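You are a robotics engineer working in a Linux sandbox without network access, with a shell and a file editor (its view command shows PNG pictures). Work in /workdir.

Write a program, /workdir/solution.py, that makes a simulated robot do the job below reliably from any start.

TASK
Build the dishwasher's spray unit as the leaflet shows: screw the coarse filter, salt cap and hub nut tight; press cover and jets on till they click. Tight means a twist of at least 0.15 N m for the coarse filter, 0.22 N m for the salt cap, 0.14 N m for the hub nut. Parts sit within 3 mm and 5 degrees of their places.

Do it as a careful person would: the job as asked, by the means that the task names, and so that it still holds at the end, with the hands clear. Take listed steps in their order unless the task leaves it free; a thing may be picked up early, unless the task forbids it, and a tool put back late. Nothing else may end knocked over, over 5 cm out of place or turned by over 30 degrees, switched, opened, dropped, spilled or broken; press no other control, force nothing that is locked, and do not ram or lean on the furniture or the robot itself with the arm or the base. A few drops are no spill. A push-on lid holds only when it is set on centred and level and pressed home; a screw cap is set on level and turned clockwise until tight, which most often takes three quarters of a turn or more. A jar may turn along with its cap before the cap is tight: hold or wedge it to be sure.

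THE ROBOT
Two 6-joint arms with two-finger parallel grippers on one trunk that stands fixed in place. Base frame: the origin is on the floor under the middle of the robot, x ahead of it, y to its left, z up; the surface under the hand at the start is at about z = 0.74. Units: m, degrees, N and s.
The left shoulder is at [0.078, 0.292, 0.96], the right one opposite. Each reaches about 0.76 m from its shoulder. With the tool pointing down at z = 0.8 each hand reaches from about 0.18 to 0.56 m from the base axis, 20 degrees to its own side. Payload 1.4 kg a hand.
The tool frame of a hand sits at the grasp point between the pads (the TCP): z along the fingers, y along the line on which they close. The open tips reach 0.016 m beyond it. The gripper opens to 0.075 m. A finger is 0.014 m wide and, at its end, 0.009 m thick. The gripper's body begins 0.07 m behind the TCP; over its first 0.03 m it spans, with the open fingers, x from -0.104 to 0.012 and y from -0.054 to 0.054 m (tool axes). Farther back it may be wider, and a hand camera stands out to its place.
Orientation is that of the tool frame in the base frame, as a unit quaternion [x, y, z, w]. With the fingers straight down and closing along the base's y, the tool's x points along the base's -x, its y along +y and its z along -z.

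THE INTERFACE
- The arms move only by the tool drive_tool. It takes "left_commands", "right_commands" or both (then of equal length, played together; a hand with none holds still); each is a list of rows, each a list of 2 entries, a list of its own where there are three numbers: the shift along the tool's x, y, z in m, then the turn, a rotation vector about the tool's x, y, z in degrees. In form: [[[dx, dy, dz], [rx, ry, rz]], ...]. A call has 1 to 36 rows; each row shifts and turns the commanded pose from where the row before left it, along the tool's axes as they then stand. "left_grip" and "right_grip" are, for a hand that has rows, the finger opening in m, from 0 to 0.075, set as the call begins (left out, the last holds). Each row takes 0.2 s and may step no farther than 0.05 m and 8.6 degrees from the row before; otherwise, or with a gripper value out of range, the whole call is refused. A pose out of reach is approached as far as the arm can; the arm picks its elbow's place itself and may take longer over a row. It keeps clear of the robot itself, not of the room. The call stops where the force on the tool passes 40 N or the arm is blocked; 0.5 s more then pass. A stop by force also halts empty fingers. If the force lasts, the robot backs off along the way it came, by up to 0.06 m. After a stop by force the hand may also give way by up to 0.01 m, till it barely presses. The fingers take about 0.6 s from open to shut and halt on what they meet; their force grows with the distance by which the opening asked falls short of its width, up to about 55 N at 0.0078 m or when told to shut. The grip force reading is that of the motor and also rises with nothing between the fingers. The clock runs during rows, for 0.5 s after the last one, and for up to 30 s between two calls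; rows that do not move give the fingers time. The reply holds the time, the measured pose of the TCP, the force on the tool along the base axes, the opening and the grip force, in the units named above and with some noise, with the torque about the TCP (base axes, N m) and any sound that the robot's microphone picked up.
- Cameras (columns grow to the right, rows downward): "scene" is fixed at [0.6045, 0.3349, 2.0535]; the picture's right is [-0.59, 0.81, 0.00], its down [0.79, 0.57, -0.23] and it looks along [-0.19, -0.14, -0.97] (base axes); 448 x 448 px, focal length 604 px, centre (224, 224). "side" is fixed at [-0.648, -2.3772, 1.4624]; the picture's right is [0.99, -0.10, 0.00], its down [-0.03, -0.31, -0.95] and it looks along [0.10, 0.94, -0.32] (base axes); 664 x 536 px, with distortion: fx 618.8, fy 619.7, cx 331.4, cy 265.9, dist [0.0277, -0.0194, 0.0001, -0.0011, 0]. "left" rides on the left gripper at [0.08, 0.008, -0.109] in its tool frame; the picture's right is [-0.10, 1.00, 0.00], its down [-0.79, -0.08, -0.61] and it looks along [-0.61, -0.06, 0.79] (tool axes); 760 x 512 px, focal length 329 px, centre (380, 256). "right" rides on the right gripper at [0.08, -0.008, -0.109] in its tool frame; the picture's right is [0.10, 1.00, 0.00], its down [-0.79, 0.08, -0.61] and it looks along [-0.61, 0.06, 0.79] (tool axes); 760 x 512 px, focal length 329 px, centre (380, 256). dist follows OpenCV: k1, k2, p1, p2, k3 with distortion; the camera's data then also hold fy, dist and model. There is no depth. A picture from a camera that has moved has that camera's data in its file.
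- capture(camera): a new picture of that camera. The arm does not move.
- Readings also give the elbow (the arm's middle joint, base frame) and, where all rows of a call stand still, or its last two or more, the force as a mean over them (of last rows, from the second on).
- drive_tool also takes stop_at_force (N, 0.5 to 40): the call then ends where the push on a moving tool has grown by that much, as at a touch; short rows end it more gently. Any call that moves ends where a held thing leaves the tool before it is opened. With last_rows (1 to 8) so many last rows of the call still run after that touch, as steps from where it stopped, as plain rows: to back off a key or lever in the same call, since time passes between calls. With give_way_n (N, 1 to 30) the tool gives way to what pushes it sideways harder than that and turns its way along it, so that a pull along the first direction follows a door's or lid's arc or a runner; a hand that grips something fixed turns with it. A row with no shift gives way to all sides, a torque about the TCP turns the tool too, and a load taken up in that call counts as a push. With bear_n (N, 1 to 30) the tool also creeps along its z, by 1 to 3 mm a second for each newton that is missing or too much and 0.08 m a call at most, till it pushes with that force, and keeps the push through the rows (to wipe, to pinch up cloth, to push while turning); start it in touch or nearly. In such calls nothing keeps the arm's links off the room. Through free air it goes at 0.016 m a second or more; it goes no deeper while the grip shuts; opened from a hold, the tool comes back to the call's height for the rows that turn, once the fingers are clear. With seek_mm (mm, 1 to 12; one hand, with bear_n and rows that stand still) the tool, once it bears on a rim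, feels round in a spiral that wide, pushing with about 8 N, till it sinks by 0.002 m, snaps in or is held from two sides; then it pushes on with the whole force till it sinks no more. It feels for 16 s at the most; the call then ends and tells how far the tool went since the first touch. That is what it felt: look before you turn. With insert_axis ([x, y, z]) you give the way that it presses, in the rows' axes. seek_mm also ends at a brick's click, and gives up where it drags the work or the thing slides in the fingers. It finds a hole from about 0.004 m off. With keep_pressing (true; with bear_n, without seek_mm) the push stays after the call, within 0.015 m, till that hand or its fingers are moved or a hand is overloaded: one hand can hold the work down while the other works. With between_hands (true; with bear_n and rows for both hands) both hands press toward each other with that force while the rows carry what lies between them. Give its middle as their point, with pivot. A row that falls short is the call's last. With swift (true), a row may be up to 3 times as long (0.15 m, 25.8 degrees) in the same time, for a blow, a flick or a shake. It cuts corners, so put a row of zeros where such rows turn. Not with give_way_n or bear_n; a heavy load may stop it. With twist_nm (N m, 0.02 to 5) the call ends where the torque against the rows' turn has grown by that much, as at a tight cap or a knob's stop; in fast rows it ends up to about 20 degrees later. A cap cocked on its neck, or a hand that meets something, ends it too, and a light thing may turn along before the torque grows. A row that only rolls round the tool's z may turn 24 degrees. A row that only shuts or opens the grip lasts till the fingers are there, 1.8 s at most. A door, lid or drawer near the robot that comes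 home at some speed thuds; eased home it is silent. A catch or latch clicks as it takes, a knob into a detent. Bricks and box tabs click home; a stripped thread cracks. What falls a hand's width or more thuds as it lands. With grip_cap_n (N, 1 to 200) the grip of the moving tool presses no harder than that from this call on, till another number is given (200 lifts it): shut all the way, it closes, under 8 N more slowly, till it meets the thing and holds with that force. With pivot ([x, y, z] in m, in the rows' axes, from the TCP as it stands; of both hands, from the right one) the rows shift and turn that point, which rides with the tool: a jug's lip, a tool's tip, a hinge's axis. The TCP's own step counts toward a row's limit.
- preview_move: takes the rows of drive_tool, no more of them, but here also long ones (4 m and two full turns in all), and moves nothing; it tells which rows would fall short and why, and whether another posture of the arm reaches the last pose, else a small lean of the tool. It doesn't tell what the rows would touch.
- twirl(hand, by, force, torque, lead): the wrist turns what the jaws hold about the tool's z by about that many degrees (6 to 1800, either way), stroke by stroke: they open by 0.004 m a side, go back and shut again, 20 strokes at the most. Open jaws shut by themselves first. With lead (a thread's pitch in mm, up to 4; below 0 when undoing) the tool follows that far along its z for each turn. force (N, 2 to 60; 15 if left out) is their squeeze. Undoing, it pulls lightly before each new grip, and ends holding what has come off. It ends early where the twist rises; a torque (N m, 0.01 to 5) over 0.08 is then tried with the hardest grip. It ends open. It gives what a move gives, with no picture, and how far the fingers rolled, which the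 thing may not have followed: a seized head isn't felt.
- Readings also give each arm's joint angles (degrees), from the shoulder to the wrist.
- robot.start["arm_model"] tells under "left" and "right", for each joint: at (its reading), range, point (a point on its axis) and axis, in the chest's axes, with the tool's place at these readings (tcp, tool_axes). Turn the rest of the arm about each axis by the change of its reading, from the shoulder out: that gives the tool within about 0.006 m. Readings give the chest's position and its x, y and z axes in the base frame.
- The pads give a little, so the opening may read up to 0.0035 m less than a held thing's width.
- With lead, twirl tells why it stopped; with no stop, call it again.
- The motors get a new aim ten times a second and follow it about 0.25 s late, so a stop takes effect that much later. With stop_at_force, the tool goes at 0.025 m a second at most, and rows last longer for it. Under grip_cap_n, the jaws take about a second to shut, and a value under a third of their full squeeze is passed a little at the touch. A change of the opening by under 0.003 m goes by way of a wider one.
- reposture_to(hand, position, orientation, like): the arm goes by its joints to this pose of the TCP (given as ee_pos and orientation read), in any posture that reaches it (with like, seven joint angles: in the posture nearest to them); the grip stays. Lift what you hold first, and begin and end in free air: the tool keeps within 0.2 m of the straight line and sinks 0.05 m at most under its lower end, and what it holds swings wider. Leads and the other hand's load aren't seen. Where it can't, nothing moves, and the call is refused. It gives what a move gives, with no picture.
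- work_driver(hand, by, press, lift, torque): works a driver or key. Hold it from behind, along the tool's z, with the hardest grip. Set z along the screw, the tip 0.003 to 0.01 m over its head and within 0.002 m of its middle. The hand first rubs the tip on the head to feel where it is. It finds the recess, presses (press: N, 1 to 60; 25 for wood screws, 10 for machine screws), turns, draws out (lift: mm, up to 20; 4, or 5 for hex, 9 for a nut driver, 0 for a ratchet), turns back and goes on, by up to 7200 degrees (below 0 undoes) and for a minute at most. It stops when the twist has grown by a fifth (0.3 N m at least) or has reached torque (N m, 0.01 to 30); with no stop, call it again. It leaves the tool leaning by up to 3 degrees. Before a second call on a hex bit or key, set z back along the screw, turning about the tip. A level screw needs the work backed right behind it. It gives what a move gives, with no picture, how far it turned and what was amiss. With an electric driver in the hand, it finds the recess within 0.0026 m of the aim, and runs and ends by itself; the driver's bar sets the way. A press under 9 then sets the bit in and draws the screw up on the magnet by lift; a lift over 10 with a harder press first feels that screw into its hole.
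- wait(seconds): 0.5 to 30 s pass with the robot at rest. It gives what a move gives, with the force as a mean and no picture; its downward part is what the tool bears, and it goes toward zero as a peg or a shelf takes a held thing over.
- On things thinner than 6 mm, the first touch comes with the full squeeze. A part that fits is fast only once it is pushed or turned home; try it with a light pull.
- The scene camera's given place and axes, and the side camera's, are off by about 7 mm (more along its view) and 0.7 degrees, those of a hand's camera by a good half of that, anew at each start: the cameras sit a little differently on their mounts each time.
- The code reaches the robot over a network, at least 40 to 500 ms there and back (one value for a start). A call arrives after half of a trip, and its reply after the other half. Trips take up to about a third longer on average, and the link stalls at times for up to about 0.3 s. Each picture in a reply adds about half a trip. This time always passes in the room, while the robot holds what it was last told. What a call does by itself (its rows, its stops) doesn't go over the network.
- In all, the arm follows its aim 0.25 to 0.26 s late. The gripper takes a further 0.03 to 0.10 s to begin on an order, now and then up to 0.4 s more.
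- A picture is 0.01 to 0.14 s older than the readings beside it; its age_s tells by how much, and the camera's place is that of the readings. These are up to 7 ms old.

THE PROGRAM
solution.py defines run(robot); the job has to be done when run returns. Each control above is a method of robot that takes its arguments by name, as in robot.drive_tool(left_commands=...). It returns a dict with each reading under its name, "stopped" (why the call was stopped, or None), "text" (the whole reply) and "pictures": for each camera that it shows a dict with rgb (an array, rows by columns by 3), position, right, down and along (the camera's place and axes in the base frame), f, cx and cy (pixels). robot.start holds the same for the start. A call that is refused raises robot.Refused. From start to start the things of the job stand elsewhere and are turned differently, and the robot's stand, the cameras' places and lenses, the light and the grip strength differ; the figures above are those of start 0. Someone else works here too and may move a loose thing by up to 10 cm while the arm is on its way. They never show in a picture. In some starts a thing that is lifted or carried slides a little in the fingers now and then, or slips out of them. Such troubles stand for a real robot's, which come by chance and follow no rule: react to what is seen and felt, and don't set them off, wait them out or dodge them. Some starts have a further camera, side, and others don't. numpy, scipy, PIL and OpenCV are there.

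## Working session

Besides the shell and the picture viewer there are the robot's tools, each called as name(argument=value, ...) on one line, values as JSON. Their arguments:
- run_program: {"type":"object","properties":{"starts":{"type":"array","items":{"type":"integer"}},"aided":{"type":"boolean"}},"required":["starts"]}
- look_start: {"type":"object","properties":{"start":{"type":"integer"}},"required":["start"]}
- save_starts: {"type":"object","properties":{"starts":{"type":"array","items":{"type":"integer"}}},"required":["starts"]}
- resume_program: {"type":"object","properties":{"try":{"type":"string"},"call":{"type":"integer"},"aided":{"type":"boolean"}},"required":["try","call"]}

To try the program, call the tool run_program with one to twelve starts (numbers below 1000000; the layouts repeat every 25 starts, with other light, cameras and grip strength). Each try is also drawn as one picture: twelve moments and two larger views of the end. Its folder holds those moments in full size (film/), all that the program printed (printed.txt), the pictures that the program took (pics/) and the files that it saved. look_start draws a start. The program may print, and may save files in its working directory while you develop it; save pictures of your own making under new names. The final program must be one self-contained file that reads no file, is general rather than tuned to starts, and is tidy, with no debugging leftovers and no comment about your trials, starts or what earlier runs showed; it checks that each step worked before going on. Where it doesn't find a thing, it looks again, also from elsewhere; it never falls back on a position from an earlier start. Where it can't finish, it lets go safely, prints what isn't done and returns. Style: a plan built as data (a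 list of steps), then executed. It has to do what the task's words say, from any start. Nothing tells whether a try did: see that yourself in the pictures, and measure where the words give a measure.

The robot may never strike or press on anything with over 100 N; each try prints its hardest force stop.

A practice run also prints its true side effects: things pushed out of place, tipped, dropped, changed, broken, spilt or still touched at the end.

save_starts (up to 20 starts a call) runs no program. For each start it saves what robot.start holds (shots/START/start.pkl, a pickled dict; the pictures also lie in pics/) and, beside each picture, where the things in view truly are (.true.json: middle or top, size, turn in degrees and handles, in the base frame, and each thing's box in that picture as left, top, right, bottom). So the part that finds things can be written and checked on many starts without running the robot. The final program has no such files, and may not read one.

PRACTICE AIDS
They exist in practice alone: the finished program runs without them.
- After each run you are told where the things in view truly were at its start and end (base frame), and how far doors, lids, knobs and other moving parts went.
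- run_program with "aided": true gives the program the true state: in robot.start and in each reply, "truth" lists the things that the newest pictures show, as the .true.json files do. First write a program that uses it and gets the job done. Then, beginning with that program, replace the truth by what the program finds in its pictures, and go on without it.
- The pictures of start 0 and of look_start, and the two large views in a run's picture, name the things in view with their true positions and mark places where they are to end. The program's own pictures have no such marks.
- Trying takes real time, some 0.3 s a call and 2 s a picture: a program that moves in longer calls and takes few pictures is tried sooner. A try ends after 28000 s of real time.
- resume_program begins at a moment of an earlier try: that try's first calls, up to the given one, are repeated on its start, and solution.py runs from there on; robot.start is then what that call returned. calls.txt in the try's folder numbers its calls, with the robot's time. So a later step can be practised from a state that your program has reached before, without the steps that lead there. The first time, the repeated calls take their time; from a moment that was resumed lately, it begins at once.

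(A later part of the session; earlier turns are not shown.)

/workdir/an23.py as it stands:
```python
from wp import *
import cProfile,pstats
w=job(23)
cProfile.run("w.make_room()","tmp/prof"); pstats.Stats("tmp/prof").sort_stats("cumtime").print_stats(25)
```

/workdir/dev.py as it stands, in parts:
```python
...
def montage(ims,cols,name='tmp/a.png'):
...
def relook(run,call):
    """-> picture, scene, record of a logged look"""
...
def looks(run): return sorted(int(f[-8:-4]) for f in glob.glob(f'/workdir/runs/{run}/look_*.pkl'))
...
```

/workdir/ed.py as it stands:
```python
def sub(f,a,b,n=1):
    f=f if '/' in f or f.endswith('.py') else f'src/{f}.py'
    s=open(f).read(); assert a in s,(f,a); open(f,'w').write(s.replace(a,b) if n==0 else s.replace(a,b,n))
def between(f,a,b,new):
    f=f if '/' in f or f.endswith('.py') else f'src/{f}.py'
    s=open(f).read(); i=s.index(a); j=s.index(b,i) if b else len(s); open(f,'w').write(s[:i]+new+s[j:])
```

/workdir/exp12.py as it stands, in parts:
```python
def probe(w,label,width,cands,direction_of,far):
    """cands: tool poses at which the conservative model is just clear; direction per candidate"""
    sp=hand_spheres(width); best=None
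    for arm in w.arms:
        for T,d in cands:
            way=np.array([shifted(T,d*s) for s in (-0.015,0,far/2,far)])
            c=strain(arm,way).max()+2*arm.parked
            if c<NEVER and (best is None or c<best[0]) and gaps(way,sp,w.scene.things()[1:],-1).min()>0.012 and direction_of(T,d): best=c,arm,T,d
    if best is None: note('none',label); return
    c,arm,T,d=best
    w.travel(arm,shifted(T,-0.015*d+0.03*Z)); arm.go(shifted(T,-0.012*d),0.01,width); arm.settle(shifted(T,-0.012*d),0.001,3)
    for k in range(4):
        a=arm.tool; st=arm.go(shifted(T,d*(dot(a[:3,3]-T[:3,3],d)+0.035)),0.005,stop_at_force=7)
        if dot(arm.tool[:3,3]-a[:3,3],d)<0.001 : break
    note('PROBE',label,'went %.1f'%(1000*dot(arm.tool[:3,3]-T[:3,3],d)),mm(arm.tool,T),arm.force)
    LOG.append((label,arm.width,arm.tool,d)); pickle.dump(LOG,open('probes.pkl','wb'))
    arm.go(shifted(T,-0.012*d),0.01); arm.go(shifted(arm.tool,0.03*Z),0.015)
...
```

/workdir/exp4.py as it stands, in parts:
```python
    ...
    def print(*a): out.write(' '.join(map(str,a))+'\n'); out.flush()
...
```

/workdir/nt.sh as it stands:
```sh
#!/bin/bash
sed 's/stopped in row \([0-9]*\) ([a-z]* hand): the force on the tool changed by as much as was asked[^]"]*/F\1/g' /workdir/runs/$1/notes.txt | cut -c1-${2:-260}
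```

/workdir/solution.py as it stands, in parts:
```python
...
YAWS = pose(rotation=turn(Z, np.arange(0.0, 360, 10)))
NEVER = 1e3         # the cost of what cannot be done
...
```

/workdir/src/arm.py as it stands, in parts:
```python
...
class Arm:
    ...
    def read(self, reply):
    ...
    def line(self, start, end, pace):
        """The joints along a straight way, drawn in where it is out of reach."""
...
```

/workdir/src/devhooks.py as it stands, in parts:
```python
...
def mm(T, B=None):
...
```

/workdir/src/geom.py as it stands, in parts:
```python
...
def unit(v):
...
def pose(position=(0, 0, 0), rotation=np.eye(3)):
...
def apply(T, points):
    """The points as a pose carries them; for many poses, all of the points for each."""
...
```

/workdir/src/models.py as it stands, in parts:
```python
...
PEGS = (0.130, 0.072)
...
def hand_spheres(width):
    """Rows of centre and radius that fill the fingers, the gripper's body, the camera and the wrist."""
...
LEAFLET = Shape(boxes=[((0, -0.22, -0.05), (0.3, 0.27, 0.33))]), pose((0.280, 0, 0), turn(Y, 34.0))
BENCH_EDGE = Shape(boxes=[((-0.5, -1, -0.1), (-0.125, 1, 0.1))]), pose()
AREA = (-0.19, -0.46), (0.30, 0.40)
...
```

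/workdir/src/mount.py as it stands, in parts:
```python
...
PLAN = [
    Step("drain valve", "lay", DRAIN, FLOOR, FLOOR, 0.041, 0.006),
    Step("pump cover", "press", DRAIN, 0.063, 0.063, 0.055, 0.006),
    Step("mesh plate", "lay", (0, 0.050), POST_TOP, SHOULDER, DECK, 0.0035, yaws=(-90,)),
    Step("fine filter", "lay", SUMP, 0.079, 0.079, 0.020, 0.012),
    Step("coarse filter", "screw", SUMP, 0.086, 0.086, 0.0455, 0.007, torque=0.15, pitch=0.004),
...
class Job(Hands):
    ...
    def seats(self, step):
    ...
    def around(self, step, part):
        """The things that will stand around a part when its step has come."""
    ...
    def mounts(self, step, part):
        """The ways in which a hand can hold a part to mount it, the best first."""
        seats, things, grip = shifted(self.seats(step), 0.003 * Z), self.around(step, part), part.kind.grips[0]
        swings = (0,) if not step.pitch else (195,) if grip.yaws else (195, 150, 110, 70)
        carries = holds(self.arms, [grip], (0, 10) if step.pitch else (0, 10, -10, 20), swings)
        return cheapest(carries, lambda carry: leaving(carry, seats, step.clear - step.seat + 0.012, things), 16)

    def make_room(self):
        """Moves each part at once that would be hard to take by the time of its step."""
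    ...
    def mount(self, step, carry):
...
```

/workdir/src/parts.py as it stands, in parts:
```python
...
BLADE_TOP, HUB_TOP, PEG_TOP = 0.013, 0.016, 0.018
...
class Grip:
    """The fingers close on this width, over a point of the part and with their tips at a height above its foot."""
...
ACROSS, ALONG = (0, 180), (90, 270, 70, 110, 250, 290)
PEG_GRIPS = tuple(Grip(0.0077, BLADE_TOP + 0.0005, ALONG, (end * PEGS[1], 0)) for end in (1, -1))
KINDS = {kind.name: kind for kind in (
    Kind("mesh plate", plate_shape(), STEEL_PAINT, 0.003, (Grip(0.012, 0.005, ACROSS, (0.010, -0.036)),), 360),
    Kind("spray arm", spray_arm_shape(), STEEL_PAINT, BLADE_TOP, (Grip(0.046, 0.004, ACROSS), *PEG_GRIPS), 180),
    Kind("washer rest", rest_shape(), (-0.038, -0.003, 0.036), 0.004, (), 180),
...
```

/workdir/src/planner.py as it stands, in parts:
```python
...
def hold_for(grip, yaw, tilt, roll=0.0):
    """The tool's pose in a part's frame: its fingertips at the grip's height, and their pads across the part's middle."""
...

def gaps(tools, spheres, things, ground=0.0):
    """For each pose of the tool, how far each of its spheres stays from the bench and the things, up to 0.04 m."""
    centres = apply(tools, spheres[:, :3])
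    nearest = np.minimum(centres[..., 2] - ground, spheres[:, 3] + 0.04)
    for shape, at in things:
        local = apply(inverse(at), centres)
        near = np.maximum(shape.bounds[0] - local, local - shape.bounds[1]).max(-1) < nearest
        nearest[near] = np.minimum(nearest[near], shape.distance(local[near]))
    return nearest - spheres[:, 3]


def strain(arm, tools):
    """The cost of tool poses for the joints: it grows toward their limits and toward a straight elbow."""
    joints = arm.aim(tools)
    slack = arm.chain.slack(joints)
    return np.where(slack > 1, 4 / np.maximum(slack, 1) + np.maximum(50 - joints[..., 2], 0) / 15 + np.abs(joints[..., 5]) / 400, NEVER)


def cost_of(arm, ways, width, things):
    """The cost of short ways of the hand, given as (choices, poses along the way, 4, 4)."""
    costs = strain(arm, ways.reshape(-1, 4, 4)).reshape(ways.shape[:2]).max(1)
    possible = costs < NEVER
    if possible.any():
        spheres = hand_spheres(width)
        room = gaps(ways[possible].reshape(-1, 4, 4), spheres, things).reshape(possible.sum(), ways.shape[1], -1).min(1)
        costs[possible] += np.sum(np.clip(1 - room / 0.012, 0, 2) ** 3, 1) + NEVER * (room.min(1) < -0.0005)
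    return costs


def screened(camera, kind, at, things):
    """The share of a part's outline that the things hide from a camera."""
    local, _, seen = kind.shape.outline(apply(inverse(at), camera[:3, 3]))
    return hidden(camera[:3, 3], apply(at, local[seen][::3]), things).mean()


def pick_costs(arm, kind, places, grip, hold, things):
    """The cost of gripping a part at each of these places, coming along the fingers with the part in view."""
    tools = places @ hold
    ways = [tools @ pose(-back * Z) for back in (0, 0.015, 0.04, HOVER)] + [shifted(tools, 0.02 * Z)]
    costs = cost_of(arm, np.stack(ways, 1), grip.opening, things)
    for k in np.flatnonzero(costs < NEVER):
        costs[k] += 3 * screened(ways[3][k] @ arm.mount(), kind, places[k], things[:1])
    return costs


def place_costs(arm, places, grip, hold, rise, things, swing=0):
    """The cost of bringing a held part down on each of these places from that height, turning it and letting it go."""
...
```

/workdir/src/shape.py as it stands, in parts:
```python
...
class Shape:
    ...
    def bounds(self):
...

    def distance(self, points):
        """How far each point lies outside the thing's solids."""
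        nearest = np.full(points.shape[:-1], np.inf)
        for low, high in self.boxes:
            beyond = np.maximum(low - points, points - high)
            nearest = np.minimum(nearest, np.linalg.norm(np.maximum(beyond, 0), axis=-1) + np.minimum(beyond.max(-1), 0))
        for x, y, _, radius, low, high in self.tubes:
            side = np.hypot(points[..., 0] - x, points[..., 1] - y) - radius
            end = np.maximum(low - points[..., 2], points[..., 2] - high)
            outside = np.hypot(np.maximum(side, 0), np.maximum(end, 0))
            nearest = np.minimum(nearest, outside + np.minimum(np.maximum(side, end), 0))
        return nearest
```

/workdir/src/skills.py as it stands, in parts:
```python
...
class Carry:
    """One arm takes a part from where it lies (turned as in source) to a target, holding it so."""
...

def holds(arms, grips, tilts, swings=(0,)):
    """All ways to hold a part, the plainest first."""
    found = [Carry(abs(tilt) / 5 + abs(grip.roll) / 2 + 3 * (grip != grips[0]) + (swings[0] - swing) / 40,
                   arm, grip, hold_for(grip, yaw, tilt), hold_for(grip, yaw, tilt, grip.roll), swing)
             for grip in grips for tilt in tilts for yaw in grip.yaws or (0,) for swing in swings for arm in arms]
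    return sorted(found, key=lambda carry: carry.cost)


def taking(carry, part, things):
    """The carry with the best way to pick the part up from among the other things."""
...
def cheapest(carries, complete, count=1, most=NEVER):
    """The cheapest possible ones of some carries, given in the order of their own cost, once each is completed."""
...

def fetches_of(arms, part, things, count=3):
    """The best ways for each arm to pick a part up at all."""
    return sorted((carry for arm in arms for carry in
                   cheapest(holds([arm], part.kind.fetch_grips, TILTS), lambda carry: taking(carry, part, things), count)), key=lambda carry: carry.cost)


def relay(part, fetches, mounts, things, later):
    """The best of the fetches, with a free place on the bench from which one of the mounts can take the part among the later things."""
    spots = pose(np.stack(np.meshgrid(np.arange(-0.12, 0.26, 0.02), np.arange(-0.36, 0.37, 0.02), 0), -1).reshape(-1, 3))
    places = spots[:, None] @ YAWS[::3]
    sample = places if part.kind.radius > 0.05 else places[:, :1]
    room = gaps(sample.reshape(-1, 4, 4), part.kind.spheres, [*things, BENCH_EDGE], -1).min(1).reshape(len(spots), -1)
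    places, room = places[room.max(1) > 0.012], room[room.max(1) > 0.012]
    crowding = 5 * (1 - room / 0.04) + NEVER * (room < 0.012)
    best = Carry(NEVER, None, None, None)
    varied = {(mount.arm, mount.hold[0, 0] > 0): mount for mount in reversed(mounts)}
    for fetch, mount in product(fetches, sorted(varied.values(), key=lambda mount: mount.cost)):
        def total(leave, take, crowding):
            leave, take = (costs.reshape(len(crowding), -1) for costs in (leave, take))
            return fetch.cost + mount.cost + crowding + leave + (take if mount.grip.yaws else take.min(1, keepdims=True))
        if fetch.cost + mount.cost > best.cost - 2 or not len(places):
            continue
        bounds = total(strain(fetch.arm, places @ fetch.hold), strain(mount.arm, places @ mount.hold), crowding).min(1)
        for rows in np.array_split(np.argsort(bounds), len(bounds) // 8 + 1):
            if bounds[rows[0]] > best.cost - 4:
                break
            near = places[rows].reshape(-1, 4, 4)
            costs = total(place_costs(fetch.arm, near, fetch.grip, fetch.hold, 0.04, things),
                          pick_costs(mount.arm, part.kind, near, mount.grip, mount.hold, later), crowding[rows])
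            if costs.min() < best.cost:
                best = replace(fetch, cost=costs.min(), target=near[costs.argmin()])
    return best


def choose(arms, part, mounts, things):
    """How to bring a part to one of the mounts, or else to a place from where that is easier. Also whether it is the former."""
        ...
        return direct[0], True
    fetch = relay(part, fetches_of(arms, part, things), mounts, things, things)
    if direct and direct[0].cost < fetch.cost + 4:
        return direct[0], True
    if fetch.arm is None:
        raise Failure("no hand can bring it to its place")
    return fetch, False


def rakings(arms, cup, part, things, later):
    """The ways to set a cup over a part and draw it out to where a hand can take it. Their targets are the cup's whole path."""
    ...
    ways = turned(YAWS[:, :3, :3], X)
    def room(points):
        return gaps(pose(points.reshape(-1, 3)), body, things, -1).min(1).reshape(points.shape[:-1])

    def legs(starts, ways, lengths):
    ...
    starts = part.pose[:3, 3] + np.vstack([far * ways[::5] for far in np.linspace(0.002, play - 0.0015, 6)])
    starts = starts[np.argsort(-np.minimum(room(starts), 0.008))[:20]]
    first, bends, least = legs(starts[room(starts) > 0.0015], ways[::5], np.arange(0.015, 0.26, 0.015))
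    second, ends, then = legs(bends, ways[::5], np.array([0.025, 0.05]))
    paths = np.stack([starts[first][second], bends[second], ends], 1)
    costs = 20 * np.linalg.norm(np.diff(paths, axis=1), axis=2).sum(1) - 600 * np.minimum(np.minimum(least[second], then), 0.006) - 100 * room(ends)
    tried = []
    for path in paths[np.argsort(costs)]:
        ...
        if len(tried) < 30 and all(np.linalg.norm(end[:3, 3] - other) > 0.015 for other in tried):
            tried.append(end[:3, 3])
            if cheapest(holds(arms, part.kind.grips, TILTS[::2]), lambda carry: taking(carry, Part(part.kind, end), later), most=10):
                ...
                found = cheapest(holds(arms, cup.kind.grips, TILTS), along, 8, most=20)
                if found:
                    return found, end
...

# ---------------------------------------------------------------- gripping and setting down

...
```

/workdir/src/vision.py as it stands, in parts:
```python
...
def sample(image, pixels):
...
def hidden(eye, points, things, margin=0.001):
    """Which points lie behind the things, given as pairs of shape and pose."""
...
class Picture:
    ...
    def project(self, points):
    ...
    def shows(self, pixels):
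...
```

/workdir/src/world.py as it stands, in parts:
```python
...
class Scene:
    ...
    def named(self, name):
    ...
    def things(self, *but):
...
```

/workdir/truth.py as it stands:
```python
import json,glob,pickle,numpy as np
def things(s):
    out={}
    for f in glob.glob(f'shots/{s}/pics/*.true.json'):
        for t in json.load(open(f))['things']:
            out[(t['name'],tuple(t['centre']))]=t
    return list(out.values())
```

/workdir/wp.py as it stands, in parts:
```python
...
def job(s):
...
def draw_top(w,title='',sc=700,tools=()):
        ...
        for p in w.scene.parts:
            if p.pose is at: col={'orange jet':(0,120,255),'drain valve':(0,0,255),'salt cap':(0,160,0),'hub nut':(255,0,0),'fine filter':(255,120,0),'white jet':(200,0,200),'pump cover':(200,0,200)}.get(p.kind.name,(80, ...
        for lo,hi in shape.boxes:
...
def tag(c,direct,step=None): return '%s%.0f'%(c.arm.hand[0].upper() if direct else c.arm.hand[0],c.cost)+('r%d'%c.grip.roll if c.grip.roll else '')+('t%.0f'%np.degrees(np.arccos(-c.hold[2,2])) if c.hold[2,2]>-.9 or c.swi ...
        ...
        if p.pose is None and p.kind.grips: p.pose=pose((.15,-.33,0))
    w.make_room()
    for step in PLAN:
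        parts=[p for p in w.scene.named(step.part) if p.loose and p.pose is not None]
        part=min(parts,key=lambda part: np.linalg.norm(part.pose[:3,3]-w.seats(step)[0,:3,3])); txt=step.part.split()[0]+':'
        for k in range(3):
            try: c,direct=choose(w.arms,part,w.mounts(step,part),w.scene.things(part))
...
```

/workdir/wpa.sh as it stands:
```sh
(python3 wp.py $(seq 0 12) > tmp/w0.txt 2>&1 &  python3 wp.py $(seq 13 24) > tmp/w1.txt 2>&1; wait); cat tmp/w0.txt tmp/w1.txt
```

```bash
cd /workdir; python3 - <<'EOF'
from ed import *
between('shape','    def distance(self',None,'''    def distance(self, points):
        """How far each point lies outside the thing's solids."""
        points, nearest = np.ascontiguousarray(points.T), np.inf
        for low, high in self.boxes:
            beyond = np.maximum(low[:, None] - points, points - high[:, None])
            nearest = np.minimum(nearest, np.sqrt(np.sum(np.maximum(beyond, 0) ** 2, 0)) + np.minimum(beyond.max(0), 0))
        for x, y, _, radius, low, high in self.tubes:
            side = np.sqrt((points[0] - x) ** 2 + (points[1] - y) ** 2) - radius
            end = np.maximum(low - points[2], points[2] - high)
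            outside = np.sqrt(np.maximum(side, 0) ** 2 + np.maximum(end, 0) ** 2)
            nearest = np.minimum(nearest, outside + np.minimum(np.maximum(side, end), 0))
        return nearest
''')
between('planner','def gaps(','def strain','''def gaps(tools, spheres, things, ground=0.0):
    """For each pose of the tool, how far each of its spheres stays from the bench and the things, up to 0.04 m."""
    centres, radii = np.ascontiguousarray(apply(tools, spheres[:, :3]).reshape(-1, 3).T), np.tile(spheres[:, 3], len(tools))
    nearest = np.minimum(centres[2] - ground, radii + 0.04)
    for shape, at in things:
        local = at[:3, :3].T @ centres - (at[:3, 3] @ at[:3, :3])[:, None]
        near = np.maximum(shape.bounds[0, :, None] - local, local - shape.bounds[1, :, None]).max(0) < nearest
        if near.any():
            nearest[near] = np.minimum(nearest[near], shape.distance(local[:, near].T))
    return (nearest - radii).reshape(len(tools), len(spheres))


''')
between('planner','def cost_of(','def screened','''def cost_of(arm, ways, width, things):
    """The cost of short ways of the hand, given as (choices, poses along the way, 4, 4)."""
    spheres = hand_spheres(width)
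    costs, room = np.zeros(len(ways)), np.full((len(ways), len(spheres)), 0.04)
    for tools in np.swapaxes(ways, 0, 1):
        left = costs < NEVER
        if left.any():
            costs[left] = np.maximum(costs[left], strain(arm, tools[left]))
            left = costs < NEVER
            room[left] = np.minimum(room[left], gaps(tools[left], spheres, things))
            costs[room.min(1) < -0.0005] = NEVER
    return costs + np.sum(np.clip(1 - room / 0.012, 0, 2) ** 3, 1)


''')
sub('planner',"    for k in np.flatnonzero(costs < NEVER):\n        costs[k] += 3 *","    for k in np.flatnonzero(costs < min(costs.min() + 3, NEVER)):\n        costs[k] += 3 *")
sub('skills',"def fetches_of(arms, part, things, count=3):\n    \"\"\"The best ways for each arm to pick a part up at all.\"\"\"\n    return sorted((carry for arm in arms for carry in\n                   cheapest(holds([arm], part.kind.fetch_grips, TILTS), lambda carry: taking(carry, part, things), count)), key=lambda carry: carry.cost)",
'''def fetches_of(arms, part, things, count=6):
    """The best ways to pick a part up at all."""
    return cheapest(holds(arms, part.kind.fetch_grips, TILTS), lambda carry: taking(carry, part, things), count)''')
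EOF
python3 an23.py | cut -c1-150 | head -22
cat > an24.py <<'EOF'
from wp import *
def dbg(s,name,k):
    w=job(s)
    for step in PLAN[:k]:
        part=w.scene.named(step.part)[0]; part.pose,part.loose=w.seats(step)[0],False
    p=w.scene.named(name)[0]; th=w.scene.things(p)
    f=fetches_of(w.arms,p,th); m=w.mounts(PLAN[k],p)
    print(s,name,[tag(c,False) for c in f],[tag(c,True) for c in m])
    spots=pose(np.stack(np.meshgrid(np.arange(-0.12,0.26,0.02),np.arange(-0.36,0.37,0.02),0,indexing='ij'),-1).reshape(-1,3)); places=spots[:,None]@YAWS[::3]
    room=gaps(places.reshape(-1,4,4),p.kind.spheres,[*th,BENCH_EDGE],-1).min(1).reshape(len(spots),-1)
    if not f: return
    a=(strain(f[0].arm,places@f[0].hold)<NEVER)&(room>.012); b=(strain(m[0].arm,places@m[0].hold)<NEVER)&(room>.012)
    for r in np.array([' .12B'[0 if x<.012 else 4 if u and v else 2 if u else 3 if v else 1] for x,u,v in zip(room.max(1),a.any(1),b.any(1))]).reshape(19,-1)[::-1,::-1]: print('   |'+''.join(r)+'|')
dbg(3,'fine filter',3); dbg(16,'pump cover',1); dbg(22,'mesh plate',2)
EOF
python3 an24.py
```

```text
Mon Dec 21 13:00:45 2026    tmp/prof

         3624520 function calls (3624500 primitive calls) in 15.256 seconds

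   Ordered by: cumulative time
   List reduced from 198 to 25 due to restriction <25>

   ncalls  tottime  percall  cumtime  percall filename:lineno(function)
        1    0.000    0.000   15.256   15.256 {built-in method builtins.exec}
        1    0.000    0.000   15.256   15.256 <string>:1(<module>)
        1    0.001    0.001   15.256   15.256 src/mount.py:65(make_room)
       20    0.003    0.000   14.302    0.715 src/skills.py:49(fetches_of)
       22    0.014    0.001   13.325    0.606 src/skills.py:39(cheapest)
     1180    0.148    0.000   13.314    0.011 src/planner.py:69(pick_costs)
     1178    0.003    0.000   13.065    0.011 src/skills.py:51(<lambda>)
     1178    0.040    0.000   13.063    0.011 src/skills.py:26(taking)
     1198    0.336    0.000   10.831    0.009 src/planner.py:49(cost_of)
     1858    2.015    0.001    5.333    0.003 src/planner.py:30(gaps)
     1866    0.094    0.000    4.863    0.003 src/planner.py:42(strain)
     1866    0.065    0.000    4.707    0.003 src/arm.py:132(aim)
     1866    0.384    0.000    4.314    0.002 src/arm.py:45(solve)
     8080    2.037    0.000    2.586    0.000 src/shape.py:93(distance)
3 fine filter ['r10t43', 'r11t39', 'r13t43a', 'r15t39a', 'r16r7t43', 'r16r-7t43'] ['L2', 'L3', 'L4', 'L5']
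   |.                             1111111|
   |                    .....111111111111|
   |.                   ...11111111111111|
   |.                   ..111111111111111|
   |....                   1111111111111 |
   |..........      .        1111111111  |
   |.22222222                      1111  |
   |222222222                       111  |
   |222222222                            |
   |222222222                            |
   |222222222                            |
   |222222222                            |
   |222222222                            |
   |222222222                            |
   |222222222                      11111 |
   |222222222                      11111 |
   |222222222                      11111 |
   |                                     |
   |                                     |
16 pump cover ['r21r7t39', 'r22r15t43', 'r25r15t34'] ['L2', 'L3', 'L3', 'L5']
   |.                ................1111|
   |                  ............1111111|
   |                  .........1111111111|
   |                  .......1111  111111|
   |              .     ...11111     1111|
   |           2.2      ...1111      1111|
   |                    .    11       111|
   |                         11      1111|
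   |                                 1111|
   |                                 1111|
   |                                   11|
   |                                    1|
   |                                    1|
   |                                    1|
   |2                               1    |
   |222222222                            |
   |222222222                            |
   |                                     |
   |                                     |
22 mesh plate ['l13t43', 'l13t39'] ['R0', 'R2', 'R4']
   |                                     |
   |                                     |
   |                                     |
   |                                     |
   |                                     |
   |                                     |
   |                                     |
   |                                     |
   |                                     |
   |    .                                |
   |  .1111                              |
   |  11111                              |
   |  11111                              |
   |    .                                |
   |    .                                |
   |                                     |
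   |                                     |
   |                                     |
   |                                     |
```

```bash
cd /workdir; cat > an25.py <<'EOF'
from dev import *
ims=[]
for run in ('029_start19','029_start14','029_start15'):
    acc=None
    for c in looks(run)[2:12]:
        pic,S,d=relook(run,c)
        xs,ys=np.arange(-.3,.36,.002),np.arange(-.5,.5,.002); P=np.stack([*np.meshgrid(xs,ys,indexing='ij'),np.zeros((len(xs),len(ys)))],-1)
        px=pic.project(P); v=pic.shows(px)&(unit(pic.camera[:3,3]-P)[...,2]>.4); v[v]=~hidden(pic.camera[:3,3],P[v],S.fixed[:1]); col=sample(pic.rgb,px)
        if acc is None: acc=np.zeros_like(col); n=np.zeros(v.shape)
        acc+=col*v[...,None]; n+=v
    im=np.clip(acc/np.maximum(n,1)[...,None],0,255).astype('uint8')[::-1,::-1,::-1].copy()
    for x in (-.2,-.15,-.1,.25,.3): r=int((.36-x)/.002); cv2.line(im,(0,r),(20,r),(0,0,255),1); cv2.putText(im,str(x),(22,r),0,.35,(0,0,255))
    ims.append(im)
montage(ims,3)
EOF
python3 an25.py
```

```text
(no output)
```

View /workdir/tmp/a.png

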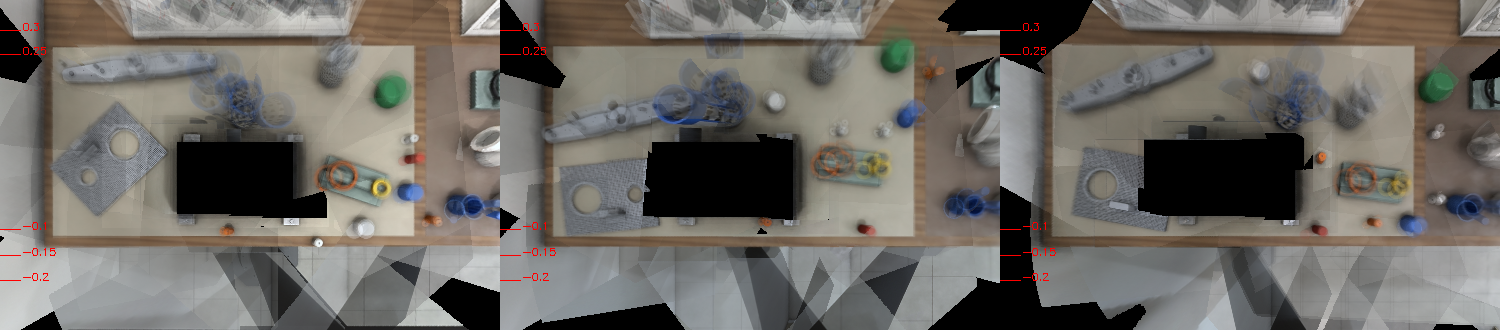

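```bash
cd /workdir; python3 - <<'EOF'
from ed import *
sub('models',"(-0.125, 1, 0.1)","(-0.131, 1, 0.1)")
sub('parts',"PEG_GRIPS = tuple(Grip(0.0077, BLADE_TOP + 0.0005, ALONG, (end * PEGS[1], 0)) for end in (1, -1))","PEG_GRIPS = tuple(Grip(0.0077, BLADE_TOP + 0.0005, ALONG, (end * peg, 0)) for peg in PEGS for end in (1, -1))")
sub('skills',"3 * (grip != grips[0]) +","(grip != grips[0]) * (3 + 400 * grip.xy[0] ** 2) +")
sub('skills',"varied = {(mount.arm, mount.hold[0, 0] > 0): mount","varied = {(mount.arm, mount.hold[0, 0] > 0, mount.hold[2, 2] > -0.9): mount")
sub('skills','''    fetch = relay(part, fetches_of(arms, part, things), mounts, things, things)
''','''    fetches = fetches_of(arms, part, things)
    fetch = relay(part, fetches, mounts, things, things)
''')
sub('skills','''    if fetch.arm is None:
        raise''','''    if fetch.arm is None:
        fetch = relay(part, fetches, holds(arms, part.kind.grips[:1], (0,)), things, things)
    if fetch.arm is None:
        raise''')
sub('skills','''        return gaps(pose(points.reshape(-1, 3)), body, things, -1).min(1).reshape(points.shape[:-1])''','''        clear = gaps(pose(points.reshape(-1, 3)), body, things, -1).min(1)
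        return np.minimum(clear, BENCH_EDGE[0].distance(points.reshape(-1, 3)) - 0.012).reshape(points.shape[:-1])''')
sub('mount',"(0, 10) if step.pitch else (0, 10, -10, 20), swings)","(0, 10) if step.pitch else (0, 10, -10, 20, 34), swings)")
sub('mount',"things), 16)","things), 20)")
sub('mount','''        for step in PLAN:
            for part in self.scene.named(step.part):
                later''','''        for step in PLAN:
            for part in (part for part in self.scene.named(step.part) if part.loose):
                later''')
sub('wp.py',"    w.make_room()\n    for step in PLAN:\n","    for step in PLAN:\n        if step.part=='fine filter': w.make_room()\n")
sub('wp.py',"for k in range(3):","for k in range(4):")
EOF
bash wpa.sh
```

```text
0 36s mesh:L10 NORAKE NORAKE coarse:l9t28L4 salt:r10L4s150 orange:FAIL[-93.  42.] orange:R10
1 16s salt:R8t10 white:L10t34
2 15s coarse:r6aL4 salt:r9L4s150
3 29s pump:R11t34 fine:r19t43L9t34 coarse:l17r-7L4 salt:R7t10 bearing:R8t34 spray:l16t34PL4 hub:l10L5 orange:l13L3
4 33s mesh:l14L10 RAKE [-97.  55.] [[-112.0, 55.0], [-112.0, 190.0], [-69.0, 215.0]] r8L3 NORAKE NORAKE coarse:L6t10 salt:R5t10 white:FAIL[-106.  -15.] white:r11R3
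5 15s EARLY orange:r25 fine:r13L4 coarse:L7t10 salt:R5t10
6 15s mesh:L10 RAKE [-101.   55.] [[-112.0, 61.0], [-112.0, 196.0], [-69.0, 221.0]] L7 salt:R5t10
7 18s pump:L12t34 fine:l13t43L4 coarse:L6t10 salt:R7t10 white:r14L4 white:R9t34
8 30s pump:L11t34 EARLY white:l12 fine:L9t34 salt:L5t10 bearing:L8t34 spray:l16PL3 hub:r11t28L4
9 31s coarse:r12t34L5 salt:r11t28L4s150 bearing:R8t34 spray:l14t28PL3 orange:L10
10 21s pump:r14L5 mesh:L10 RAKE [-127.   39.] [[-112.0, 39.0], [-112.0, 204.0], [-68.0, 229.0]] L7 salt:R5t10 hub:R6t10
11 22s fine:L9t34 coarse:r13t28L4 salt:r14t28L4s150 spray:l12PL3 orange:r10L3 white:R9t34
12 25s pump:R13t34 mesh:L10 coarse:r10t28L4 salt:r11t28L5s150 spray:l14PL3 orange:L10t34 white:L9t34
13 27s EARLY white:l12 salt:r7L4s150
14 24s coarse:l13t39L4 salt:r14t34L4s150 orange:r12L3
15 20s pump:L11t34 coarse:r11aL4 salt:R8s70 orange:r10L3 white:R12t34
16 28s drain:r18t39L6 pump:r32r7t39L10t34 EARLY salt:l12 fine:r19t28L10t34 coarse:L6t10 salt:L5t10 bearing:L8t34 spray:l15t34PL4
17 23s mesh:L10 fine:L9t34 coarse:L7t10 salt:L4s150 bearing:R9t34 spray:l13PL3 orange:L11
18 13s mesh:L10 EARLY orange:l11 salt:R5t10 hub:R6t10
19 19s drain:L10t34 coarse:l11t39L4 salt:r12L4s150 spray:l16t28PL3
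20 28s pump:R10 RAKE [ 91. -32.] [[104.0, -24.0], [117.0, -17.0], [130.0, 5.0]] L9t34 fine:L9t34 coarse:L7t10 salt:r12t34L5s150 spray:l14PL3
21 16s salt:r11t28L4s150
22 37s pump:r12R5 mesh:FAIL[ 29. 279.] coarse:r11aR6t10 salt:R5t10 spray:FAIL[184. 240.]
23 32s mesh:L10 fine:R9t34 coarse:r14t34L4 salt:R5t10 spray:l14PL3 hub:R8t10 orange:l15aL3 orange:R10t34 white:r15L4
24 17s salt:l8L4s150 hub:r11L4 orange:L10t34
```

```bash
cd /workdir; python3 - <<'EOF'
from ed import *
sub('skills',"def holds(arms, grips, tilts, swings=(0,)):","def holds(arms, grips, tilts, swings=(0,), stiffness=0.0):")
sub('skills',"Carry(abs(tilt) / 5 +","Carry(max(abs(tilt) / 5, stiffness * tilt ** 2) +")
sub('mount',"(0, 10, -10, 20, 34), swings)","(0, 10, -10, 20, 34), swings, 1 / 55)")
EOF
cat > an26.py <<'EOF'
from wp import *
exec(open('an24.py').read().split("dbg(3")[0])
def rk(s,name,idx):
    w=job(s)
    for step in PLAN[:3]:
        part=w.scene.named(step.part)[0]; part.pose,part.loose=w.seats(step)[0],False
    p=w.scene.named(name)[idx]; print(np.round(p.pose[:2,3]*1000))
    src=open('src/skills.py').read(); src=src[src.index('def rakings'):src.index('# ---------------------------------------------------------------- gripping')]
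    src=src.replace("    tried = []","    tried = []; print(len(starts),np.round(room(starts)*1000),len(bends),len(paths))").replace("                if found:","                print('end ok',np.round(path[:,:2]*1000).tolist(),len(found))\n                if found:").replace("            tried.append(end[:3, 3])","            tried.append(end[:3, 3]); print(np.round(end[:2,3]*1000),end=' ')")
    exec(src,globals())
    rakings(w.arms,w.scene.named('fine filter')[0],p,w.scene.things(p),w.around(PLAN[12 if 'white' in name else 10],p)); print()
rk(0,'orange jet',0); rk(4,'white jet',1)
dbg(22,'mesh plate',2); dbg(22,'spray arm',8)
EOF
python3 an26.py
```

```text
[-93.  42.]
20 [ 7.  5.  5.  4.  2.  2.  1.  0.  0. -1. -1. -1. -2. -2. -2. -2. -2. -2. -2. -2.] 76 294
[-111.   53.] [-111.   14.] [-111.   31.] [-111.  -11.] [-111.   70.] [-108.  -26.] [-104.   87.] [-108.  103.] [-106.  -44.] 
[-106.  -15.]
20 [6. 6. 6. 6. 6. 5. 5. 4. 4. 4. 4. 4. 4. 4. 4. 4. 4. 4. 4. 4.] 98 221
[-108.   -9.] [-108.  -26.] [-108.    7.] [-108.  -41.] [-106.  -56.] [-108.   23.] 
22 mesh plate ['l13t43', 'l13t39'] ['R0', 'R2', 'R7', 'R22t34']
   |                                     |
   |                                     |
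   |                                     |
   |                                     |
   |                                     |
   |                                     |
   |                                     |
   |                                     |
   |                                     |
   |    .                                |
   |  .1111                              |
   |  11111                              |
   |  11111                              |
   |    .                                |
   |    .                                |
   |                                     |
   |                                     |
   |                                     |
   |                                     |
22 spray arm [] ['R0', 'R0', 'R2', 'R2', 'R4', 'R4', 'R7', 'R7', 'R21t34', 'R21t34']
```

```bash
cd /workdir; python3 - <<'EOF'
from ed import *
sub('skills',"""    starts = starts[np.argsort(-np.minimum(room(starts), 0.008))[:20]]
    first, bends, least = legs(starts[room(starts) > 0.0015], ways[::5], np.arange(0.015, 0.26, 0.015))
""","""    starts = starts[room(starts) > 0.0015]
    first, bends, least = legs(starts, ways[::5], np.arange(0.015, 0.26, 0.015))
""")
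EOF
cat > an27.py <<'EOF'
from wp import *
w=job(22)
for step in PLAN[:2]:
    part=w.scene.named(step.part)[0]; part.pose,part.loose=w.seats(step)[0],False
p=w.scene.named('mesh plate')[0]; th=w.scene.things(p); f=fetches_of(w.arms,p,th)
spots=pose(np.stack(np.meshgrid(np.arange(-0.12,0.26,0.02),np.arange(-0.36,0.37,0.02),0,indexing='ij'),-1).reshape(-1,3)); places=(spots[:,None]@YAWS[::2]).reshape(-1,4,4)
room=gaps(places,p.kind.spheres,[*th,BENCH_EDGE],-1).min(1); places=places[room>.008]; print(len(places))
for c in f+holds(w.arms[:1],p.kind.grips,(0,)):
    ok=place_costs(c.arm,places,c.grip,c.hold,.04,th)<NEVER; print(tag(c,False),c.hold[0,0],ok.sum())
    for m in holds(w.arms[1:],p.kind.grips,(0,20,34,43)):
        k=pick_costs(m.arm,p.kind,places,m.grip,m.hold,th)<NEVER; print('    ',tag(m,True),round(m.hold[0,0]),k.sum(),(k&ok).sum())
for step in PLAN[:8]:
    part=w.scene.named(step.part)[0]; part.pose,part.loose=w.seats(step)[0],False
p=w.scene.named('spray arm')[0]; print(mm(p.pose)); a=w.arms[1]
for g in p.kind.grips[1:]:
    for tilt in(21,34,43):
        T=np.array([p.pose@hold_for(g,y,tilt) for y in range(0,360,10)])
        print(g.xy,tilt,''.join('.' if s>=NEVER else 'x' if r<0 else 'o' for s,r in zip(strain(a,T),gaps(T,hand_spheres(g.opening),w.scene.things(p)).min(1))))
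EOF
python3 an27.py
```

```text
152
l13t43 -0.7313537016191706 37
     R0 -1 0 0
     R0 1 0 0
     R4 -1 0 0
     R4 1 0 0
     R7t34 -1 0 0
     R7t34 1 0 0
     R9t43 -1 1 1
     R9t43 1 1 0
l13t39 -0.7771459614569709 30
     R0 -1 0 0
     R0 1 0 0
     R4 -1 0 0
     R4 1 0 0
     R7t34 -1 0 0
     R7t34 1 0 0
     R9t43 -1 1 1
     R9t43 1 1 0
l0 -1.0 1
     R0 -1 0 0
     R0 1 0 0
     R4 -1 0 0
     R4 1 0 0
     R7t34 -1 0 0
     R7t34 1 0 0
     R9t43 -1 1 0
     R9t43 1 1 0
l0 1.0 0
     R0 -1 0 0
     R0 1 0 0
     R4 -1 0 0
     R4 1 0 0
     R7t34 -1 0 0
     R7t34 1 0 0
     R9t43 -1 1 0
     R9t43 1 1 0
[184.1 239.8   0.    0.    0.  -86. ]
(0.13, 0) 21 ....................................
(0.13, 0) 34 .........xxxxxoooooo................
(0.13, 0) 43 ........xxxxxxooooooo...............
(-0.13, 0) 21 ....................................
(-0.13, 0) 34 ....................................
(-0.13, 0) 43 ....................................
(0.072, 0) 21 ....................................
(0.072, 0) 34 ............xxooo...................
(0.072, 0) 43 ..........xxxxooooo.................
(-0.072, 0) 21 ....................................
(-0.072, 0) 34 ....................................
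(-0.072, 0) 43 ....................................
```

```bash
cd /workdir; for r in 029_start15 029_start14 029_start13 029_start18 027_start15 027_start7; do echo $r; ./nt.sh $r 170 | grep -E "turned|more" | cut -d' ' -f3- | tail -${N:-9}; done
```

```text
029_start15
turned 1169 False False [-0.9 -1.5  4.7] [1.6, -2.6, 4.2] [0.29, 0.47, 0.07] []
turned 1364 False False [-1.4 -1.9  3.7] [0.1, -1.2, 4.1] [-0.02, 0.13, 0.04] []
turned 1559 False False [-0.6 -1.   1.2] [0.1, -0.1, 2.8] [-0.04, -0.01, -0.01] []
turned 1753 False False [-1.3 -1.6  0.4] [-3.1, 0.5, 3.0] [0.03, 0.09, 0.09] []
turned 1833 False True [ 1.8 -1.4 -0.2] [-3.0, 1.4, 0.9] [-0.06, -0.02, -0.05] []
turned 1862 True False [ 0.7 -4.1 -0.2] [3.5, -3.3, 2.3] [-0.03, 0.12, 0.18] []
turned 1948 False False [-1.7 -2.6 -0.2] [1.6, -2.6, 4.1] [0.0, 0.0, 0.27] []
turned 1982 False True [ 0.2 -0.9  1.1] [-0.4, -0.6, 0.7] [-0.06, -0.04, -0.11] []
turned 2001 True True [ 0.  -2.   1.1] [2.1, -1.1, -0.4] [-0.04, 0.0, -0.18] []
029_start14
turned 1998 True True [-0.8 -2.9  0.2] [1.2, -1.3, 1.2] [-0.06, 0.0, -0.05] []
more 3 cmd 0.5 [-0.03, 0.05, 0.36] [0.5, -0.4, -0.6] []
more 6 cmd 2.4 [0.14, 0.07, 0.5] [0.1, 0.4, -0.1] []
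more 9 cmd 5.6 [0.2, 0.15, 0.4] [-1.1, 0.1, 0.3] []
more 12 cmd 9.2 [-0.07, 0.02, 0.32] [-1.2, 0.4, 0.0] []
more 15 cmd 12.4 [0.22, 0.05, 0.22] [0.0, -1.1, 0.2] []
more 18 cmd 14.4 [0.32, 0.2, 0.45] [-0.9, -0.1, 0.0] []
more 21 cmd 16.5 [0.17, 0.12, 0.57] [0.0, -0.6, -0.1] []
more 24 cmd 19.1 [-0.05, 0.0, 0.66] [-1.9, 0.6, 0.0] []
029_start13
turned 2016 True True [-3.2 -0.6 -0.1] [-0.4, -0.2, 0.5] [-0.03, 0.01, -0.04] []
more 3 cmd 0.5 [0.09, -0.12, 0.36] [-1.5, 0.8, 0.1] []
more 6 cmd 2.2 [0.19, 0.06, 0.49] [-0.2, -0.7, -0.7] []
more 9 cmd 5.8 [0.24, 0.03, 0.35] [-1.3, -1.3, -0.1] []
more 12 cmd 9.6 [0.04, -0.01, 0.39] [-1.2, -0.1, -0.2] []
more 15 cmd 12.8 [0.04, 0.0, 0.33] [-1.4, 0.0, -0.6] []
more 18 cmd 15.9 [0.07, 0.04, 0.34] [-0.9, -0.2, 0.0] []
more 21 cmd 17.9 [0.17, 0.04, 0.4] [1.5, -0.5, 0.4] []
more 24 cmd 20.3 [0.14, 0.04, 0.53] [0.2, 0.2, 0.4] []
029_start18
turned 779 False False [ 2.5 -1.7  5.2] [-0.9, -1.2, -0.6] [-0.05, -0.09, 0.07] []
turned 974 False False [ 2.3 -1.8  4.9] [-2.6, -4.0, 0.6] [-0.07, -0.05, 0.08] []
turned 1169 False False [ 2.1 -1.3  3.7] [-0.8, -2.9, 0.3] [-0.05, 0.01, 0.03] []
turned 1364 False False [ 3.2 -1.6  2.4] [4.5, 5.3, 2.2] [-0.3, 0.2, 0.04] []
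turned 1558 False False [ 1.8 -0.9  1.7] [4.5, 4.4, 2.2] [-0.06, 0.05, 0.05] []
turned 1753 False False [ 2.6 -1.5  0.5] [-0.2, -0.6, 2.8] [-0.19, -0.05, 0.01] []
turned 1948 False False [ 1.8 -1.   1.8] [3.5, 2.8, 2.1] [0.0, -0.01, 0.09] []
turned 1985 False True [ 0.7  0.8 -0.9] [0.8, 3.7, 1.9] [0.0, -0.05, -0.18] []
turned 2011 True False [ 2.7 -1.7 -2.3] [-2.0, -3.1, 0.4] [-0.02, 0.0, 0.41] []
027_start15
more 18 cmd 14.1 [0.3, -0.32, 0.51] [-0.5, -1.0, -0.1] []
more 21 cmd 16.2 [0.06, -0.09, 0.67] [1.0, 1.0, 0.6] []
more 24 cmd 18.9 [-0.18, 0.06, 0.81] [2.8, 1.7, -0.2] []
more 27 cmd 21.1 [0.05, -0.29, 0.91] [-1.0, -1.9, 0.0] []
more 30 cmd 23.6 [-0.3, 0.15, 1.05] [3.1, 4.1, -0.1] []
more 33 cmd 27.5 [-0.17, -0.02, 0.77] [1.3, 1.9, -1.2] []
more 36 cmd 33.0 [-0.15, 0.07, 0.38] [0.8, 2.0, 0.5] []
more 39 cmd 36.0 [-0.29, 0.4, 0.47] [1.8, 2.9, 0.8] []
more 42 cmd 38.7 [-0.27, 0.44, 0.57] [3.0, 3.8, -0.9] []
027_start7
more 18 cmd 13.1 [-0.03, 0.46, 0.66] [3.9, 1.7, 1.8] []
more 21 cmd 15.3 [-0.01, 0.05, 0.78] [-1.3, -2.0, 0.0] []
more 24 cmd 17.1 [-0.02, 0.26, 0.93] [2.0, 0.2, 1.1] []
more 27 cmd 19.4 [-0.08, 0.11, 1.06] [-1.4, -2.5, 0.6] []
more 30 cmd 22.6 [-0.12, -0.04, 1.05] [-0.7, -0.6, 0.8] []
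more 33 cmd 26.7 [0.0, 0.23, 0.86] [2.8, 0.8, 1.4] []
more 36 cmd 29.4 [0.35, -0.48, 1.07] [-2.4, -3.2, 0.3] []
more 39 cmd 29.5 [0.19, -0.09, 1.54] [2.0, 1.6, 0.0] []
more 42 cmd 29.7 [0.23, -0.23, 1.9] [-0.4, -0.7, 0.0] []
```

```bash
cd /workdir; for r in 026_start7 027_start15 027_start7 028_start13 028_start14 028_start15 029_start13 029_start14 029_start15 029_start18; do echo $r; ./nt.sh $r 170 | grep -E "=====|mounted|in hand" | cut -d' ' -f3- | awk '/=====/{n=$2" "$3; next} /in hand/{h=$0; next} {print "  " n, "|", h, "|", $0}' | tr -s ' '; done
```

```text
026_start7
027_start15
 drain valve | in hand 1.00 42 [2.6 0. 0.2 0.1 0.1 0. ] | mounted 1.00 32 [-0.4 0.2 0.4 0. 0.1 -0. ] []
 pump cover | in hand 0.94 32 [ 0.9 0. -0.8 0. -0.4 -0. ] | mounted 0.94 62 [-0.3 0.4 1.3 -0.1 0.1 -0. ] ['snap']
 mesh plate | in hand 0.70 114 [ 0.4 1.9 -0.3 -0.1 -0.3 -0.1] | mounted 0.53 57 [ 2.2 2.8 -3.3 -0.2 1.7 1.2] []
 fine filter | in hand 0.77 81 [-0.3 0.2 -1.2 -0.3 -1.2 -0. ] | mounted 0.97 63 [ 1.6 0. 0.9 0.3 -0.7 0. ] []
 coarse filter | in hand 0.82 85 [ 0.8 0.1 -0.5 0.1 0.1 -0.4] | mounted 0.56 74 [ 0.1 0.8 1.6 -0.3 -0.2 -0.6] []
 salt seal | in hand 0.86 74 [-0.5 -0. -0.3 0.8 -1.1 -0. ] | mounted 0.92 36 [ 0.1 -0.8 1.3 0.6 -0. 0. ] []
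 salt cap | in hand 1.00 39 [-1.5 0. 0. 0. 0. 0. ] | mounted 0.92 57 [-0.1 0. 0.6 0.1 -0.1 -0. ] []
 bearing washer | in hand 0.90 75 [ 0.4 -0.1 1.5 0. 0.6 0. ] | mounted 0.91 39 [ 0.5 -0.3 0.1 0.1 0.2 -0. ] []
027_start7
 drain valve | in hand 1.00 44 [-0.5 -0.1 -0.1 0. 0. -0. ] | mounted 1.00 31 [ 0.4 0.2 -0.1 -0. -0. -0. ] []
 pump cover | in hand 1.00 42 [-1.9 0. -0.6 0.1 -0.3 0. ] | mounted 0.97 64 [-0.5 0.5 1. -0.1 0.2 -0. ] ['snap']
 mesh plate | in hand 0.71 119 [ 0.8 -1.9 0.7 0.2 0.1 0. ] | mounted 0.71 67 [ 0.7 0.4 -4.9 -0.9 0.8 1. ] []
 fine filter | in hand 0.79 75 [ 0.7 -0. -1.6 -0. 1.1 0. ] | mounted 1.00 66 [ 0.5 0.6 0.8 0.6 -0.3 0. ] []
 coarse filter | in hand 0.89 90 [-0.3 0. -1.1 0. -0.9 -0.2] | mounted 0.55 72 [-0.1 0.8 2.1 -0.2 0.1 0.3] []
 salt seal | in hand 0.97 84 [-0.6 0.1 0. -0.7 -0.7 -0. ] | mounted 0.95 36 [-0.1 -0. 1. 0.5 0. -0. ] []
 salt cap | in hand 1.00 40 [-1. -0. -0.2 0. -0.1 -0. ] | mounted 1.00 62 [-0.2 -0.6 0.5 0.1 -0.1 0. ] []
 bearing washer | in hand 0.95 82 [ 1.8 -0. 0.9 0.1 -0.1 0. ] | mounted 1.00 49 [ 0.7 -0.3 0.5 -0.1 -0. 0. ] []
028_start13
 bearing washer | in hand 0.95 78 [-0.4 -0. 0.2 0.1 -0.8 0. ] | mounted 1.00 65 [-0.4 0.6 1.4 -0.1 -0.1 -0. ] []
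 spray arm | in hand 0.87 118 [-1.2 0.1 -0.1 -0.2 -0.2 0. ] | mounted 0.99 170 [ 0.2 0.4 0.8 0.2 -0.6 0.1] []
028_start14
 bearing washer | in hand 0.94 75 [-0.6 -0.1 -0.5 0. -0.7 0. ] | mounted 0.98 57 [-0.2 0.5 2.3 -0.3 0.2 -0. ] []
 spray arm | in hand 0.77 106 [ 0.5 0.3 -0.3 -0.2 -0.1 0.1] | mounted 0.90 152 [-0.3 0.2 1.9 0.7 -0.8 0. ] []
028_start15
 bearing washer | in hand 0.89 74 [ 0.6 0. 0.7 -0. -0.2 -0. ] | mounted 1.00 42 [-0.3 -0.2 1. 0.1 0.1 0. ] []
 spray arm | in hand 0.79 104 [-1.2 0.1 0.3 -0. -0.5 -0. ] | mounted 0.94 152 [ 0.5 0.4 1.5 0.2 -0.8 -0. ] []
029_start13
 bearing washer | in hand 0.88 71 [-0.3 0.2 2. -0. 1.1 -0. ] | mounted 1.00 66 [-0.6 0.2 1.1 -0.1 -0.5 -0. ] []
 spray arm | in hand 0.87 121 [ 1.3 0.2 0. -0.2 0.1 -0.3] | mounted 0.94 170 [ 0. 1.2 1. 0.3 -0.7 0.1] []
 hub nut | in hand 0.91 30 [ 0. 0.1 -0.2 0. -0.1 0. ] | mounted 1.00 66 [-0.1 -0.1 1.1 0.1 0. -0. ] []
 orange jet | in hand 1.00 26 [ 0.2 -0. 0.3 -0. -0.2 -0. ] | mounted 0.05 3 [-1. -0.6 -0.5 0. -0. -0. ] ['snap']
 orange jet | in hand 0.80 20 [ 0.5 0.1 0. -0. 0. 0. ] | mounted 0.94 66 [-0.5 0.1 0.3 -0.5 -2.2 0. ] ['snap']
029_start14
 bearing washer | in hand 0.98 82 [ 0.6 -0. -0.4 -0. -0.2 0. ] | mounted 1.00 63 [ 0.1 0.6 2.2 -0.3 0.4 0. ] []
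 spray arm | in hand 0.76 104 [-0.8 0.3 -0.2 -0.2 0.2 0.1] | mounted 0.88 155 [-0.2 0.6 2. 0.7 -0.6 0. ] []
 hub nut | in hand 0.77 24 [-0.6 -0.1 -0.3 -0. -0.2 0. ] | mounted 1.00 66 [-0.3 0.1 1.8 0.2 -0.1 -0. ] []
 orange jet | in hand 1.00 25 [ 0.1 0.1 0.2 -0. -0.1 0. ] | mounted 1.00 70 [-0.1 -0.3 -1.1 -0.2 -0. -0. ] ['snap']
 orange jet | in hand 0.97 32 [-1.6 0.1 -0.1 0. -0. 0. ] | mounted 1.00 56 [ 1. 1.1 -0.8 -1.1 -1. -0. ] ['snap']
 white jet | in hand 0.92 24 [-0.5 0.1 -0.1 0. 0.1 0. ] | mounted 0.83 58 [-0.1 -0. 0. -0.6 -0.1 -0. ] ['snap']
 white jet | in hand 0.81 21 [-0.8 -0.1 -0. 0. -0. -0. ] | mounted 0.91 60 [-0.2 0.2 0.3 -0.9 0.1 -0. ] ['snap']
029_start15
 bearing washer | in hand 0.90 76 [ 1.7 -0.2 1.3 0.1 0.4 0. ] | mounted 1.00 43 [-0.4 -0.2 0.9 0. -0. 0. ] []
 spray arm | in hand 0.84 112 [-2.5 0.2 3.2 -0.1 -0.3 -2.8] | mounted 0.95 160 [ 0.4 0.4 1.6 0.3 -0.7 0.1] []
 hub nut | in hand 0.82 27 [-1.5 -0.1 -0.8 -0. -0.2 0. ] | mounted 0.95 63 [-0.7 -0.3 1.3 0.3 -0. -0. ] []
 orange jet | in hand 1.00 26 [-0.4 -0. 0.1 -0. -0.1 -0. ] | mounted 1.00 48 [-2.6 1.1 -1.6 -0.1 -0.2 -0. ] ['snap']
 orange jet | in hand 0.85 22 [-0.2 -0.1 0.3 -0. -0.2 -0. ] | mounted 1.00 70 [ 0.4 -0.2 -0.5 0.7 -0.6 0. ] ['snap']
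 white jet | in hand 0.96 25 [-0.5 0. 0.5 0. -0.1 0. ] | mounted 0.90 63 [ 0.2 0.2 -0.5 -0. -0. -0. ] ['snap']
 white jet | in hand 1.00 27 [ 1.4 -0.1 0. 0. 0.1 0. ] | mounted 0.91 64 [ 0.3 -0.3 -0.2 0.3 -0.4 -0. ] ['snap']
029_start18
 bearing washer | in hand 0.94 77 [ 1. 0.1 0.3 -0.1 -0.5 -0. ] | mounted 1.00 50 [-0.6 0.2 0.4 -0.3 0. -0. ] []
 spray arm | in hand 0.83 117 [ 1.7 0.2 -0.2 -0.3 0. 0.2] | mounted 0.90 165 [ 0.7 1.4 1.5 0.4 -0.5 -2.1] []
```

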